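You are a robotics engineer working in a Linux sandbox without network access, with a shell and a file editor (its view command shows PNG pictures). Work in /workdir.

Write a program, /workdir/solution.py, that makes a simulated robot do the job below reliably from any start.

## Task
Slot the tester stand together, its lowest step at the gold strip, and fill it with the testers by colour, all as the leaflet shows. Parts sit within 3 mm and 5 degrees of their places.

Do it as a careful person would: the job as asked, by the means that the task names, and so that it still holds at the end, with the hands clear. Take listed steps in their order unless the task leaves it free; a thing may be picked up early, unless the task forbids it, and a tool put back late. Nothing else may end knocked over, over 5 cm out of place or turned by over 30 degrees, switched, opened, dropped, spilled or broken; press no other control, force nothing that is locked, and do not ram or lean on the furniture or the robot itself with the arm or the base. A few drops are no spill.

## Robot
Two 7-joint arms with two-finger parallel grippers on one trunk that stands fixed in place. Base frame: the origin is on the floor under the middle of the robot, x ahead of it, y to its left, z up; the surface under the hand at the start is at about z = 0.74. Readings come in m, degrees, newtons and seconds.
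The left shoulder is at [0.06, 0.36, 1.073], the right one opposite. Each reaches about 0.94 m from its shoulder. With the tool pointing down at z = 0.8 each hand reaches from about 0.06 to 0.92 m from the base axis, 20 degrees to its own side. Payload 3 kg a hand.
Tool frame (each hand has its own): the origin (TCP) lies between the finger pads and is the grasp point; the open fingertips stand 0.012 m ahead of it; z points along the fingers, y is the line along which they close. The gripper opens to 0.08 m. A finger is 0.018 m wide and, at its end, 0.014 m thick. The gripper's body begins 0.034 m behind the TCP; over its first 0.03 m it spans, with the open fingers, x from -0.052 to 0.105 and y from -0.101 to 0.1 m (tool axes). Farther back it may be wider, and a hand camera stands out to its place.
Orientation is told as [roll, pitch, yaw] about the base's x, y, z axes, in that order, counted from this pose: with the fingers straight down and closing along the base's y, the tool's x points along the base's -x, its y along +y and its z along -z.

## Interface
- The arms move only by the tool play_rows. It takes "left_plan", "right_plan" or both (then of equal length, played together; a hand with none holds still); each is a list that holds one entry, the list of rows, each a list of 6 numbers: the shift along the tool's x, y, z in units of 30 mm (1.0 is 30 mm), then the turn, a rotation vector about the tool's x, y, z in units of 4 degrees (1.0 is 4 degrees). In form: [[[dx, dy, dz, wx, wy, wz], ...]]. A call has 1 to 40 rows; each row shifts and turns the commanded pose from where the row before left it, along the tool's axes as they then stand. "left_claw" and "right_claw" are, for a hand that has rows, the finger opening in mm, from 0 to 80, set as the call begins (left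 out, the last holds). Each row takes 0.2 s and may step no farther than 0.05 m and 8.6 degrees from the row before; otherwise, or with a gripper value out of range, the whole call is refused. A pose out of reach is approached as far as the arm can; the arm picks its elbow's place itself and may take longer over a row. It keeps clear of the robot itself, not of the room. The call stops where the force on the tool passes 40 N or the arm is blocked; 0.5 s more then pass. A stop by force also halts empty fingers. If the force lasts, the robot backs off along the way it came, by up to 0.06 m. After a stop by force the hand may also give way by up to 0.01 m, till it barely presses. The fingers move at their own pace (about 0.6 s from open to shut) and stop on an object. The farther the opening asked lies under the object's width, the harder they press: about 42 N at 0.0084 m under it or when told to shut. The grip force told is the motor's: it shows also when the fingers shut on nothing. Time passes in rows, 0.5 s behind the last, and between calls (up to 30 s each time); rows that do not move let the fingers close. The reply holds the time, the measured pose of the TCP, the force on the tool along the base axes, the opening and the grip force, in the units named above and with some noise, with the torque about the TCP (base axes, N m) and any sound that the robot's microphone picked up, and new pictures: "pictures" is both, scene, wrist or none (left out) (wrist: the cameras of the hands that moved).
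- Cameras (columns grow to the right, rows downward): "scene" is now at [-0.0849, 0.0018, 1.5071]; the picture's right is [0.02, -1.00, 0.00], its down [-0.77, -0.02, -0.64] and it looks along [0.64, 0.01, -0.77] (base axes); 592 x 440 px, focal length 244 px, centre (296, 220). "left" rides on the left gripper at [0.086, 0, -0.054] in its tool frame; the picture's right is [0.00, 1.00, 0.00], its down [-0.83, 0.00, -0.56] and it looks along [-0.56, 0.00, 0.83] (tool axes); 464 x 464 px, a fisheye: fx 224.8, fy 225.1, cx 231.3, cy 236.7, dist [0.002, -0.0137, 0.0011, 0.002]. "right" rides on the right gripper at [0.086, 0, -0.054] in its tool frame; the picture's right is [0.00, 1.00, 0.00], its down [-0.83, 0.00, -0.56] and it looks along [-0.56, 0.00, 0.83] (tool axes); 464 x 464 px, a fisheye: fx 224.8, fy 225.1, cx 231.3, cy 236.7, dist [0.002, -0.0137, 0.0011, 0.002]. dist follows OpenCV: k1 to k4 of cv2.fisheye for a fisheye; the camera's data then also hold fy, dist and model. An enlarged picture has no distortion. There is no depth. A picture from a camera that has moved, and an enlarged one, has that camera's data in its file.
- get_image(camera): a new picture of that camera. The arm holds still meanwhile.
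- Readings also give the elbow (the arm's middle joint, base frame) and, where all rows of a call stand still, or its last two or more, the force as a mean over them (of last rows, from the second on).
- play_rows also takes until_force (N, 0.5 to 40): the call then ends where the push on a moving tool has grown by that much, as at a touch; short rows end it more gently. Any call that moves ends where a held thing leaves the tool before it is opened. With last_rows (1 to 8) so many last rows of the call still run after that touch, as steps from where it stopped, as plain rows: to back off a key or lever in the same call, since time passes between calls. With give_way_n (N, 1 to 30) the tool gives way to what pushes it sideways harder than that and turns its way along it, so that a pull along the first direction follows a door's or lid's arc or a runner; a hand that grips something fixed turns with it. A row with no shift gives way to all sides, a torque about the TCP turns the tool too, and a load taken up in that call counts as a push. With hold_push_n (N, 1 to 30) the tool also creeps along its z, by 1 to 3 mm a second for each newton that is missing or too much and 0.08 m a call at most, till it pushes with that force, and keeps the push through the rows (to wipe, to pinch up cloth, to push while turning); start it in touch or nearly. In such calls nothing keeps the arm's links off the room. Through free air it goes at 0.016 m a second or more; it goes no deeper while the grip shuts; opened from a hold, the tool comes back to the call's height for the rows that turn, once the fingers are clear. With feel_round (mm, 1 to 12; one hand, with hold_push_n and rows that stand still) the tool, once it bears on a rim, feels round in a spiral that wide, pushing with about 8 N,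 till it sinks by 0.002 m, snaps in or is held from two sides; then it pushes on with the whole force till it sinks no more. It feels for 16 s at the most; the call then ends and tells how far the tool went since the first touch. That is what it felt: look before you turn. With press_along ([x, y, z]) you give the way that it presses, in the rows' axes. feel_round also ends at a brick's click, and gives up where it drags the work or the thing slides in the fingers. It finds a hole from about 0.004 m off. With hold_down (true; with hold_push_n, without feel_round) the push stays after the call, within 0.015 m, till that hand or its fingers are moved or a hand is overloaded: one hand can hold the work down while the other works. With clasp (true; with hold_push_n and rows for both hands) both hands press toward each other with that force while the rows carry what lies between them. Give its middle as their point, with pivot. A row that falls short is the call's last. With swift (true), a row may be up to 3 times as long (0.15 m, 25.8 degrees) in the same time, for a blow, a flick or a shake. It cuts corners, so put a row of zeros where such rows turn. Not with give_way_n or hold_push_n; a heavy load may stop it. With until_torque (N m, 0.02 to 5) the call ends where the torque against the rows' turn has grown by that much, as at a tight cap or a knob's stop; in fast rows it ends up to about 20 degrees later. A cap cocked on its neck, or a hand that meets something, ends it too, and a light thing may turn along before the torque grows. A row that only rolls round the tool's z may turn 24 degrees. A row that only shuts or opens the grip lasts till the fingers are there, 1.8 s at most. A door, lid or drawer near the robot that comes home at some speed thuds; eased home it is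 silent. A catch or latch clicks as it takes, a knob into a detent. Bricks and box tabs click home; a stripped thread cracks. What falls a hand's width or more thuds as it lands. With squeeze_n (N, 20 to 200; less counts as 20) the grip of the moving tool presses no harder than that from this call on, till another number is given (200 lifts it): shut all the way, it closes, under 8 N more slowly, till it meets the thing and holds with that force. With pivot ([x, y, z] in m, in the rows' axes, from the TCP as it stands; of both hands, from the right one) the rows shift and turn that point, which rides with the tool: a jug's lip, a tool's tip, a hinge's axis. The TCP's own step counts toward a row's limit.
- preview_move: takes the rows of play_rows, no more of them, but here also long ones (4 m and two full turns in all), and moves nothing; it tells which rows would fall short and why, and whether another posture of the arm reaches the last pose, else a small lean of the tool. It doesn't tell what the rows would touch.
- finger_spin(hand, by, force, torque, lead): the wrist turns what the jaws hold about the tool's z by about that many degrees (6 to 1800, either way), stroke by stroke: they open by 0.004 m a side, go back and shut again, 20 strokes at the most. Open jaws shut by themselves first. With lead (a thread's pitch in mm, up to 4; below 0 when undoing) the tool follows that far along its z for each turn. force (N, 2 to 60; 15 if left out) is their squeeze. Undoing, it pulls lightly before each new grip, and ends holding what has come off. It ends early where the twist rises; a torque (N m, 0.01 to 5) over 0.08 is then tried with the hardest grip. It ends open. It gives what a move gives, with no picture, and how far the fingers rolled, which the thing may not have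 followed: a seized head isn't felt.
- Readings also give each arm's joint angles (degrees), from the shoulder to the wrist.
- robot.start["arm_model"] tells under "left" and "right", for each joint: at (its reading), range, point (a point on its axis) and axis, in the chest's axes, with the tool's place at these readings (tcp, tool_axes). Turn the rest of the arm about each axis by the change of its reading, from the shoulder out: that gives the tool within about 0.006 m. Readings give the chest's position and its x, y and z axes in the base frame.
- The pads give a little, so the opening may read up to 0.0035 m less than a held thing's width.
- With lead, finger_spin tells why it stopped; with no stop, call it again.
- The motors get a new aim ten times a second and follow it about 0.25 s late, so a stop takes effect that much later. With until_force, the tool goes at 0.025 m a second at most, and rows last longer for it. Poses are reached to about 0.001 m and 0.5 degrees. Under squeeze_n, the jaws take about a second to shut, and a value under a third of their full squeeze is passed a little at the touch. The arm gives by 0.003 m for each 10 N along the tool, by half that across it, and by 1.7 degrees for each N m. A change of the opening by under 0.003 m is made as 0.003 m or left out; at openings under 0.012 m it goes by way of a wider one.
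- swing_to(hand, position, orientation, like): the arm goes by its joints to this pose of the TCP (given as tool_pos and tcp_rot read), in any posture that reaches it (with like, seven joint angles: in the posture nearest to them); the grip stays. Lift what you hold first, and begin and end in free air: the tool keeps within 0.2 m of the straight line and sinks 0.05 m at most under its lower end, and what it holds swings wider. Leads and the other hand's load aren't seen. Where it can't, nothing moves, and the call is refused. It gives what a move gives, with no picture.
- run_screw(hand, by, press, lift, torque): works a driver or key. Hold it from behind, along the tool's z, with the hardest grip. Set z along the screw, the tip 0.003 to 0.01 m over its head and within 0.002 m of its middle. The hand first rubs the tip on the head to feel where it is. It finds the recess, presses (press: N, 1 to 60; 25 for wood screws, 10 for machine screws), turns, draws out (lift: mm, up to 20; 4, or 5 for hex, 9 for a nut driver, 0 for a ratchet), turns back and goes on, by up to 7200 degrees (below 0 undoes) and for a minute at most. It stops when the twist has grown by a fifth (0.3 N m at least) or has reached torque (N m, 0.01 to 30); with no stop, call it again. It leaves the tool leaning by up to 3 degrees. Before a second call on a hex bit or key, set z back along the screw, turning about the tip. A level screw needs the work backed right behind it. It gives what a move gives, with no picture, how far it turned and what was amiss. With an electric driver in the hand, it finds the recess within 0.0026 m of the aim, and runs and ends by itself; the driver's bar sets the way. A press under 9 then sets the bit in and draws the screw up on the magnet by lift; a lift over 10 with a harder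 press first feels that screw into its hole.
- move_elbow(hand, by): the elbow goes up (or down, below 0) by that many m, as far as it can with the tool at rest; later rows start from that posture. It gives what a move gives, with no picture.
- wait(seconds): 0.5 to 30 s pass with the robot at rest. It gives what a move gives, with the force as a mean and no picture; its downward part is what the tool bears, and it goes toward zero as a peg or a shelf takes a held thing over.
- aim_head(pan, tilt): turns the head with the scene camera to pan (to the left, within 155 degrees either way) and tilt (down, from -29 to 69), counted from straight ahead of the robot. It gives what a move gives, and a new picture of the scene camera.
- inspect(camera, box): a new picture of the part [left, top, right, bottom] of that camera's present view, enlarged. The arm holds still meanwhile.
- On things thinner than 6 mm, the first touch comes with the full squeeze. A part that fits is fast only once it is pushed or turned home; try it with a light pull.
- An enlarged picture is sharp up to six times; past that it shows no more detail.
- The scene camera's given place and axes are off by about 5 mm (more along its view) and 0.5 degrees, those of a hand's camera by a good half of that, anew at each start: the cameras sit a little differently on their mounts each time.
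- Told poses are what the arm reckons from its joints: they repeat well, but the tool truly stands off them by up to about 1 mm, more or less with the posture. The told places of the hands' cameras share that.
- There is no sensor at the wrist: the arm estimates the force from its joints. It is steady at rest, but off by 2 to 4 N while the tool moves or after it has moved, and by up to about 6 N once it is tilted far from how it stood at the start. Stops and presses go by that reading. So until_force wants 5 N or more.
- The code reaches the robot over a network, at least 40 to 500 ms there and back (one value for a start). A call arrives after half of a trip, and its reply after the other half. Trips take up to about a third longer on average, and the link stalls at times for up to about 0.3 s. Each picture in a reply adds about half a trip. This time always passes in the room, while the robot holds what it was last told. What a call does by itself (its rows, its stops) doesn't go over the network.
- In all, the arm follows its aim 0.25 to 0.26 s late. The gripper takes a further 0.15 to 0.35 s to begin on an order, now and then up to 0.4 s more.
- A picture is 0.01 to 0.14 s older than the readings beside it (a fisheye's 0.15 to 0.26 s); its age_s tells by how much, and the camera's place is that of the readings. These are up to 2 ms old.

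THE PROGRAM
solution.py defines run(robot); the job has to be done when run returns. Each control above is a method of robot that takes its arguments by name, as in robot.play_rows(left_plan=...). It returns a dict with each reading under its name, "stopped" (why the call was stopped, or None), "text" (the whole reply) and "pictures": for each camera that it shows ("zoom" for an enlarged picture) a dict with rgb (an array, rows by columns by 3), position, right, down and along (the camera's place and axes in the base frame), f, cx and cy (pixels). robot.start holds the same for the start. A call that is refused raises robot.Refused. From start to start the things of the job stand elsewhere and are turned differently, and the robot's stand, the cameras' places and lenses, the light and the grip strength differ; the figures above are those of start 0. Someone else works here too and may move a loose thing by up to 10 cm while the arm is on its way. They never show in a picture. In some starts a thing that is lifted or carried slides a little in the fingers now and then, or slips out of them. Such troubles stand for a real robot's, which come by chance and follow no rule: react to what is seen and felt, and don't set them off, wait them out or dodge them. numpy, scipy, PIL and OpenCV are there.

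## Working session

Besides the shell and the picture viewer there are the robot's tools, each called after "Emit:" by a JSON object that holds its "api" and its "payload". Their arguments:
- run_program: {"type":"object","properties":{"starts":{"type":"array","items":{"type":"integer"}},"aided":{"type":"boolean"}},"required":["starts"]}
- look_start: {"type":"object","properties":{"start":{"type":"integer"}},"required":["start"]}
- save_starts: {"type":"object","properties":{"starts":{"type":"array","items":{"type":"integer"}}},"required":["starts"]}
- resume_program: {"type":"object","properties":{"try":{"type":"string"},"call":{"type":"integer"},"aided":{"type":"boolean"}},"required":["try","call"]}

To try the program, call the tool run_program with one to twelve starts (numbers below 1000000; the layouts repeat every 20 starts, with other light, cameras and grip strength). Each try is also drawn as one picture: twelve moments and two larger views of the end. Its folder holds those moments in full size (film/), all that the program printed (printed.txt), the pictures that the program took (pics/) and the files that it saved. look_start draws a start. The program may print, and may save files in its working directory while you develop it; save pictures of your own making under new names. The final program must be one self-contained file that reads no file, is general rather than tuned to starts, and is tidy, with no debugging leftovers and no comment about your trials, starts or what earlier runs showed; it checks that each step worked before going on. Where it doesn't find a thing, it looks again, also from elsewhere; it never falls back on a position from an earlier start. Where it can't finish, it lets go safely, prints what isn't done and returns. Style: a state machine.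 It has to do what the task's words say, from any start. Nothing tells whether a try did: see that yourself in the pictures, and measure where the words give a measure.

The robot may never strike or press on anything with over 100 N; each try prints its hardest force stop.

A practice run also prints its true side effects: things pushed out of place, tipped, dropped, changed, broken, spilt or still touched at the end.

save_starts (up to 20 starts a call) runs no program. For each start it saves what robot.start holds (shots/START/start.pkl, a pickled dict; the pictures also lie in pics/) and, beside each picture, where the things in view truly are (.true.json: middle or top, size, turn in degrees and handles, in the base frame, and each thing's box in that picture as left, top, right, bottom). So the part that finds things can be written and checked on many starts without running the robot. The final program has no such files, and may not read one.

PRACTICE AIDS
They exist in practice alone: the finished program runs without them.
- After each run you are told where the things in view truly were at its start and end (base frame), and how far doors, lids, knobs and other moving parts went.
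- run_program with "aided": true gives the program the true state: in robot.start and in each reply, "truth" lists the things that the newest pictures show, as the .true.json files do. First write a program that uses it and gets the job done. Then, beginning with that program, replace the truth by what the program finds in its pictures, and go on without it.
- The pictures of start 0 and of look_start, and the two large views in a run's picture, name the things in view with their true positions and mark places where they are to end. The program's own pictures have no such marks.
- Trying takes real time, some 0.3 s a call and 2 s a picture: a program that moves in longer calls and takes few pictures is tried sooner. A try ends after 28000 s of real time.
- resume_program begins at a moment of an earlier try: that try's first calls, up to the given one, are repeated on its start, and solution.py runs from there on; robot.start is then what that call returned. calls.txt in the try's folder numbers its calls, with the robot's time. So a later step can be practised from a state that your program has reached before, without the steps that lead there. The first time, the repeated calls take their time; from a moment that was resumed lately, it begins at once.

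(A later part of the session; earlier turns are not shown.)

```bash
cd /workdir; cat src/70_job.py
```

```text
# ---------------------------------------------------------------------------------------------------
# The job
# ---------------------------------------------------------------------------------------------------

MOST_STEPS = 120    # for the whole job
DRAG_PUSH = 14      # N on the plinth while it is drawn over the table
SEARCH_SPOTS = ((400, -480), (400, 480), (640, -520), (640, 520), (400, -170), (400, 170), (720, -170), (720, 170))
RETRY_SHIFTS = ((0, 0), (0, 0), (1.2, 0), (-1.2, 0), (0, 1.0), (0, -1.0), (2.2, 0), (-2.2, 0))  # along the tool's x and y


class Job:
    """A state machine: each state is a method that returns the next one."""

    def __init__(self, robot):
        self.link = Link(robot)
        self.left, self.right = self.arms = [Arm(self.link, side) for side in ("left", "right")]
        self.world = World()
        self.planner = Planner(self.world, self.arms)
        self.scene_correction = np.eye(4)
        self.plan = None
        self.workplace = None  # where the plinth is to be drawn
        self.steps = 0

    def run(self):
        state = self.survey
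        while state:
            try:
                state = state()
            except (Stopped, self.link.robot.Refused):
                state = self.recover

    # -- States -------------------------------------------------------------------------------------

    def survey(self):
        """Find the things from the head, and set all three cameras right against the plinth."""
        world = self.world
        scene = self.scene_views()
        for thing in (world.plinth, world.rack, world.leaflet):
            world.find(thing, scene)
        if world.plinth.local is None and not self.look_for([world.plinth]):
            return self.finish
        for arm in self.arms:
            self.calibrate(arm)
        self.scene_correction, _ = fit_camera([scene], world.plinth.pose, (5, 5, 7, 0.5, 0.5, 0.5), 0.3, world.solids([world.plinth]))
        world.table = table_outline(scene)
        for thing in world.things[1:]:
            world.find(thing, scene)
        self.look_for(world.missing(), from_head=False)
        self.workplace = self.planner.workplace()
        return self.choose

    def choose(self):
        """Plan the next step."""
        world, planner = self.world, self.planner
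        waiting = world.waiting()
        self.steps += 1
        if not waiting or waiting[0].failures >= MOST_FAILURES or self.steps > MOST_STEPS:
            return self.finish
        thing, sign = waiting[0], world.sign
        free = [arm for arm in self.arms if not world.children(arm)]
        for held in world.held():
            if held is thing or held is not sign:
                return self.choose_for_held(held, held is thing and self.workplace is None)
        if thing.local is None:
            return self.search
        if self.workplace is not None:
            way = planner.plinth_way(self.workplace)
            return self.clear(way, 12, free) or self.draw_plinth
        if thing is world.brace and sign.parent is world.rack:
            self.plan = planner.plan(sign, free, [])
            return self.take if self.plan else self.failed(thing)
        self.plan = planner.plan_seating(thing, free)
        if self.plan:
            return self.take
        self.plan = planner.plan_seating(thing, self.arms, [tester for tester in world.loose_testers() if tester is not thing])
        if self.plan and self.plan.arm not in free:
            return self.hand_over
        if self.plan:
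            return self.clear(planner.hand_space(self.plan), 30, free, spare=thing) or self.failed(thing)
        thing.failures += 1
        if not thing.is_round or max(planner.seating_room(thing, arm, [world.plinth.pose])[0] for arm in free) < LEAST_ROOM:
            self.workplace = planner.workplace()
            return self.choose
        return self.set_aside(thing, free)

    def choose_for_held(self, thing, seating):
        """Plan where a thing that is in the fingers goes."""
        planner = self.planner
        self.plan = planner.plan_held(thing, planner.seat_goals(thing), True) if seating else None
        if self.plan:
            return self.put
        thing.failures += seating
        if thing is self.world.sign:
            return self.hand_over
        self.plan = planner.plan_held(thing, planner.spare_goals(thing), False)
        return self.lay_down if self.plan else self.finish

    def clear(self, space, gap, arms, spare=None):
        """Plan to set aside the tester that is most in the way of the points in space; None if none is within gap."""
        gaps = {tester: clearance(space, moved(tester.shape.solids, tester.pose))
                for tester in self.world.loose_testers() if tester is not spare}
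        return self.set_aside(min(gaps, key=gaps.get), arms, space) if min(gaps.values(), default=gap) < gap else None

    def set_aside(self, thing, arms, keep_clear=()):
        """Plan to stand a tester elsewhere on the table: out of the way, or within the other arm's reach."""
        self.plan = self.planner.plan(thing, arms, self.planner.spare_goals(thing, keep_clear))
        return self.take if self.plan else self.failed(self.world.waiting()[0])

    def failed(self, thing):
        thing.failures += 1
        return self.choose

    def search(self):
        """Look all over the table for the next thing."""
        thing = self.world.waiting()[0]
        if not self.look_for([thing]):
            thing.failures += MOST_FAILURES // 2
        return self.choose

    def draw_plinth(self):
        """Draw the plinth over the table by one of its slots, to where all its seats are in reach."""
        world, plinth = self.world, self.world.plinth
        drag = self.planner.plan_drag(self.workplace, [arm for arm in self.arms if not world.children(arm)])
        plinth.failures += 1
        if not drag or plinth.failures > MOST_FAILURES:
            self.workplace = None
            return self.choose
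        arm, hook = drag
        hover = raised(plinth.pose @ hook, 110)
        self.park(self.other(arm))
        self.travel(arm, hover)
        view = arm.look(hover, opening=80)
        if world.track_around(self.workplace[:3, 3], view, plinth) and distance(raised(plinth.pose @ hook, 110), hover) < 10:
            arm.glide(raised(plinth.pose @ hook, 12), step=25, rest=1)
            arm.glide(raised(plinth.pose @ hook, -3), until_force=8)
            arm.drag((self.workplace - plinth.pose)[:2, 3], DRAG_PUSH)
            plinth.set(shift(*(arm.pose - plinth.pose @ hook)[:2, 3]) @ plinth.pose)
            world.track(plinth, arm.look(raised(arm.aim, 100)))
        self.workplace = self.planner.workplace()
        return self.choose

    def take(self):
        """Look at the thing from close above, grip it and lift it."""
        world, plan = self.world, self.plan
        arm, thing = plan.arm, plan.thing
        self.park(self.other(arm))
        hover = self.hover_over(plan)
        self.travel(arm, hover)
        view = arm.look(hover, opening=plan.grip.opening)
        if not world.track_around(hover[:3, 3], view, thing.parent or thing):
            if thing.parent is None:
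                thing.forget()
            return self.failed(thing)
        if distance(self.hover_over(plan), hover) > 15 or not self.planner.is_clear(plan) or not self.grasp(plan):
            return self.failed(thing)
        arm.glide(raised(arm.aim, 25), step=10)
        return self.choose if plan.goal is None else self.put if plan.seating else self.lay_down

    def hand_over(self):
        """Pass the sign to the other hand."""
        sign = self.world.sign
        giver, taker = sign.parent, self.other(sign.parent)
        meeting = shift(470, 0, 960) @ turn(z=90 if giver is self.right else -90)
        self.park(taker)
        self.travel(giver, meeting @ inverse(sign.local))
        if not self.world.measure_hold(sign, giver.look(meeting @ inverse(sign.local))):
            return self.failed(sign)
        plan = Plan(sign, taker, sign.grips[0], 180)
        hover = self.hover_over(plan)
        self.travel(taker, hover @ shift(z=-60))
        view = taker.look(hover, opening=plan.grip.opening)
        hand = moved(fingers(giver.gap) + PALM, giver.pose)
        sign.set(fit_pose(SIGN, [view], sign.pose, (2, 2, 1.5, 0.3, 0.5, 0.5), hand).pose, giver)
        leaver = taker
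        if self.grasp(plan):
            giver.set_fingers(plan.grip.opening + 10)
            leaver = giver
        leaver.glide(leaver.aim @ shift(z=-100))
        self.park(leaver)
        return self.choose if leaver is giver else self.failed(sign)

    def put(self):
        """Carry the thing over its seat, line it up by the camera, slide it down and let go."""
        world, plan = self.world, self.plan
        arm, thing = plan.arm, plan.thing
        self.park(self.other(arm))
        goal = expected = world.plinth.pose @ plan.goal
        self.travel(arm, raised(goal, thing.depth + 40) @ inverse(thing.local))
        for stage in range(2):
            low = raised(goal, thing.depth + 14) @ inverse(thing.local)
            view = arm.look(*[raised(low, arm.aim[2, 3] - low[2, 3]), low][:2 * stage], step=30)
            goal = world.measure_seat(thing, plan.goal, view) if world.measure_hold(thing, view) else None
            if goal is None or distance(goal, expected) > 12:
                return self.failed(thing)
        if not self.slide_in(plan, goal):
            thing.catches += 1
            arm.glide(raised(arm.aim, thing.depth + 20), step=10)
            return self.failed(thing)
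        arm.set_fingers(plan.grip.release)
        thing.parent, thing.local = world.plinth, plan.goal
        return self.check

    def check(self):
        """Back away and see whether the thing stands in its seat."""
        world, plan = self.world, self.plan
        arm, thing = plan.arm, plan.thing
        for _ in range(2):
            view = arm.look(raised(arm.aim, 55), step=20)
            if world.track(world.plinth, view) and world.is_seated(thing, [view]):
                return self.choose
        thing.forget()
        return self.failed(thing)

    def lay_down(self):
        """Stand the held thing on the table, or back in the rack."""
        plan = self.plan
        arm, thing = plan.arm, plan.thing
        self.park(self.other(arm))
        self.travel(arm, raised(plan.goal, thing.depth + 40) @ inverse(thing.local))
        self.world.measure_hold(thing, arm.look())
        if thing.local is None:
            return self.failed(thing)
        arm.glide(*[raised(plan.goal, thing.depth + height) @ inverse(thing.local) for height in (40, 6)], step=30)
        arm.glide(raised(plan.goal, -4) @ inverse(thing.local), until_force=9)
        arm.set_fingers(plan.grip.release)
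        thing.set(plan.goal, self.world.rack if thing in self.world.racked else None)
        arm.glide(raised(arm.aim, 55), step=20)
        return self.choose

    def recover(self):
        """After a stop or a refusal: see what the hands still hold, and start the step anew."""
        self.steps += 5
        for arm in self.arms:
            arm.aim = arm.pose
            for thing in self.world.children(arm):
                if arm.gap < 2:
                    thing.forget()
        if self.steps > MOST_STEPS + 20:
            return self.report
        return self.survey if self.world.table is None and self.steps < MOST_STEPS else self.choose

    def finish(self):
        """Set down what the hands still hold, and take them away."""
        for thing in self.world.held():
            self.plan = self.planner.plan_held(thing, self.planner.spare_goals(thing), False)
            if self.plan:
                return self.lay_down
        for arm in self.arms:
            self.park(arm)
        return self.report

    def report(self):
        undone = [thing.name for thing in self.world.unseated()]
        print("Not done: " + ", ".join(undone) if undone else "The stand is built and filled.")

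    # -- Moves --------------------------------------------------------------------------------------

    def other(self, arm):
        return self.right if arm is self.left else self.left

    def travel(self, arm, goal):
        """Rise, and swing over to a pose at or above the goal."""
        if distance(arm.aim, goal) > 3 or angle_between(arm.aim, goal) > 2:
            start, swings = self.planner.route(arm, goal)
            if distance(start, arm.aim) > 1:
                arm.glide(start)
            for pose, joints in swings:
                arm.swing(pose, joints)

    def park(self, arm):
        side = 1 if arm is self.left else -1
        if distance(arm.aim, shift(360, side * 600, 1130)) > 10:
            yaw = -side * 90 if self.world.children(arm) else 0
            self.travel(arm, tool_pose((360, side * 600, 1130), yaw, 20 * bool(yaw)))

    def hover_over(self, plan):
        """The pose over the grip at which the fingertips are well above the thing and any tester."""
        top = max(apply(plan.thing.pose, plan.thing.shape.skin)[:, 2].max() - 40 * (plan.thing.shape is CHEEK), TABLE_Z + 90)
        return raised(plan.pick, top + 30 - plan.pick[2, 3])

    def grasp(self, plan):
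        """Go down from the hover and shut the fingers; tells whether they hold the thing."""
        arm, grip, hover = plan.arm, plan.grip, self.hover_over(plan)
        arm.glide(hover, raised(plan.pick, min(36, hover[2, 3] - plan.pick[2, 3])), step=25)
        arm.glide(plan.pick, until_force=10)
        if distance(arm.pose, plan.pick) < 4:
            arm.set_fingers(0)
            if abs(arm.gap + 0.8 - grip.width) < 2.5:
                plan.thing.set(plan.thing.pose @ turn(z=plan.turn), arm)
                plan.thing.grasped = plan.thing.local
                return True
            arm.set_fingers(grip.opening)
        arm.glide(hover)
        return False

    def slide_in(self, plan, goal):
        """Lower the held thing to its goal; tells whether it got there."""
        arm, thing = plan.arm, plan.thing
        aside = goal[:3, :3] @ inverse(thing.local)[:3, :2] @ RETRY_SHIFTS[thing.catches % len(RETRY_SHIFTS)]
        way = [*(thing.entry or [shift(z=thing.depth + 6)]), shift(z=-2.5)]
        way = [shift(*aside[:2]) @ goal @ pose @ inverse(thing.local) for pose in way]
        arm.glide(way[0], rest=1)
        arm.glide(*way[1:], until_force=9)
        if not thing.is_round:
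            blockers = self.world.solids([thing])
            return self.world.measure_hold(thing, arm.look(), blockers) and thing.height_over(thing.pose, goal) < 4
        if thing.height_over(thing.pose, goal) > 4:
            arm.feel_for_pocket()
        return arm.gap > 2 and thing.height_over(thing.pose, goal) < 4

    # -- Looks --------------------------------------------------------------------------------------

    def scene_views(self):
        """Enlarged pictures of the table's left and right half, with the arms out of the way."""
        for arm in self.arms:
            self.park(arm)
        self.link.call("aim_head", pan=0, tilt=50)
        halves = [np.array([(200, y, TABLE_Z) for y in ys] + [(950, y, 900) for y in ys]) for ys in ((-20, 580), (-580, 20))]
        return [View(self.link.close_up(half), self.scene_correction) for half in halves]

    def look_at(self, arm, point, yaw, height):
        self.park(self.other(arm))
        self.travel(arm, self.planner.viewpoint(arm, point, yaw, height))
        return arm.look()

    def look_for(self, things, from_head=True):
        """Look from the head and then from place after place, till the things are found; tells whether they are."""
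        for spot in [None] * from_head + list(SEARCH_SPOTS):
            if all(thing.local is not None for thing in things):
                break
            if spot is None:
                views = self.scene_views()
            else:
                arm = self.left if spot[1] > 0 else self.right
                views = [self.look_at(self.other(arm) if self.world.children(arm) else arm, spot, 0, 270)]
            for thing in self.world.missing():
                self.world.find(thing, views)
        return all(thing.local is not None for thing in things)

    def calibrate(self, arm):
        """Set a hand's camera right by looking at the plinth from three sides."""
        plinth = self.world.plinth
        for height in (200, 230, 180):
            shots = [[self.look_at(arm, plinth.pose[:3, 3], yaw, height)] for yaw in (-40, 40, 120)]
            correction, fit = fit_camera(shots, plinth.pose, (4, 4, 4, 0.4, 0.4, 0.4), 8, self.world.solids([plinth]))
            if fit.quality > 0.85:
                arm.camera_correction = correction
                plinth.set(fit.pose)
                return
            self.world.find(plinth, shots[-1])


def run(robot):
    Job(robot).run()
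```

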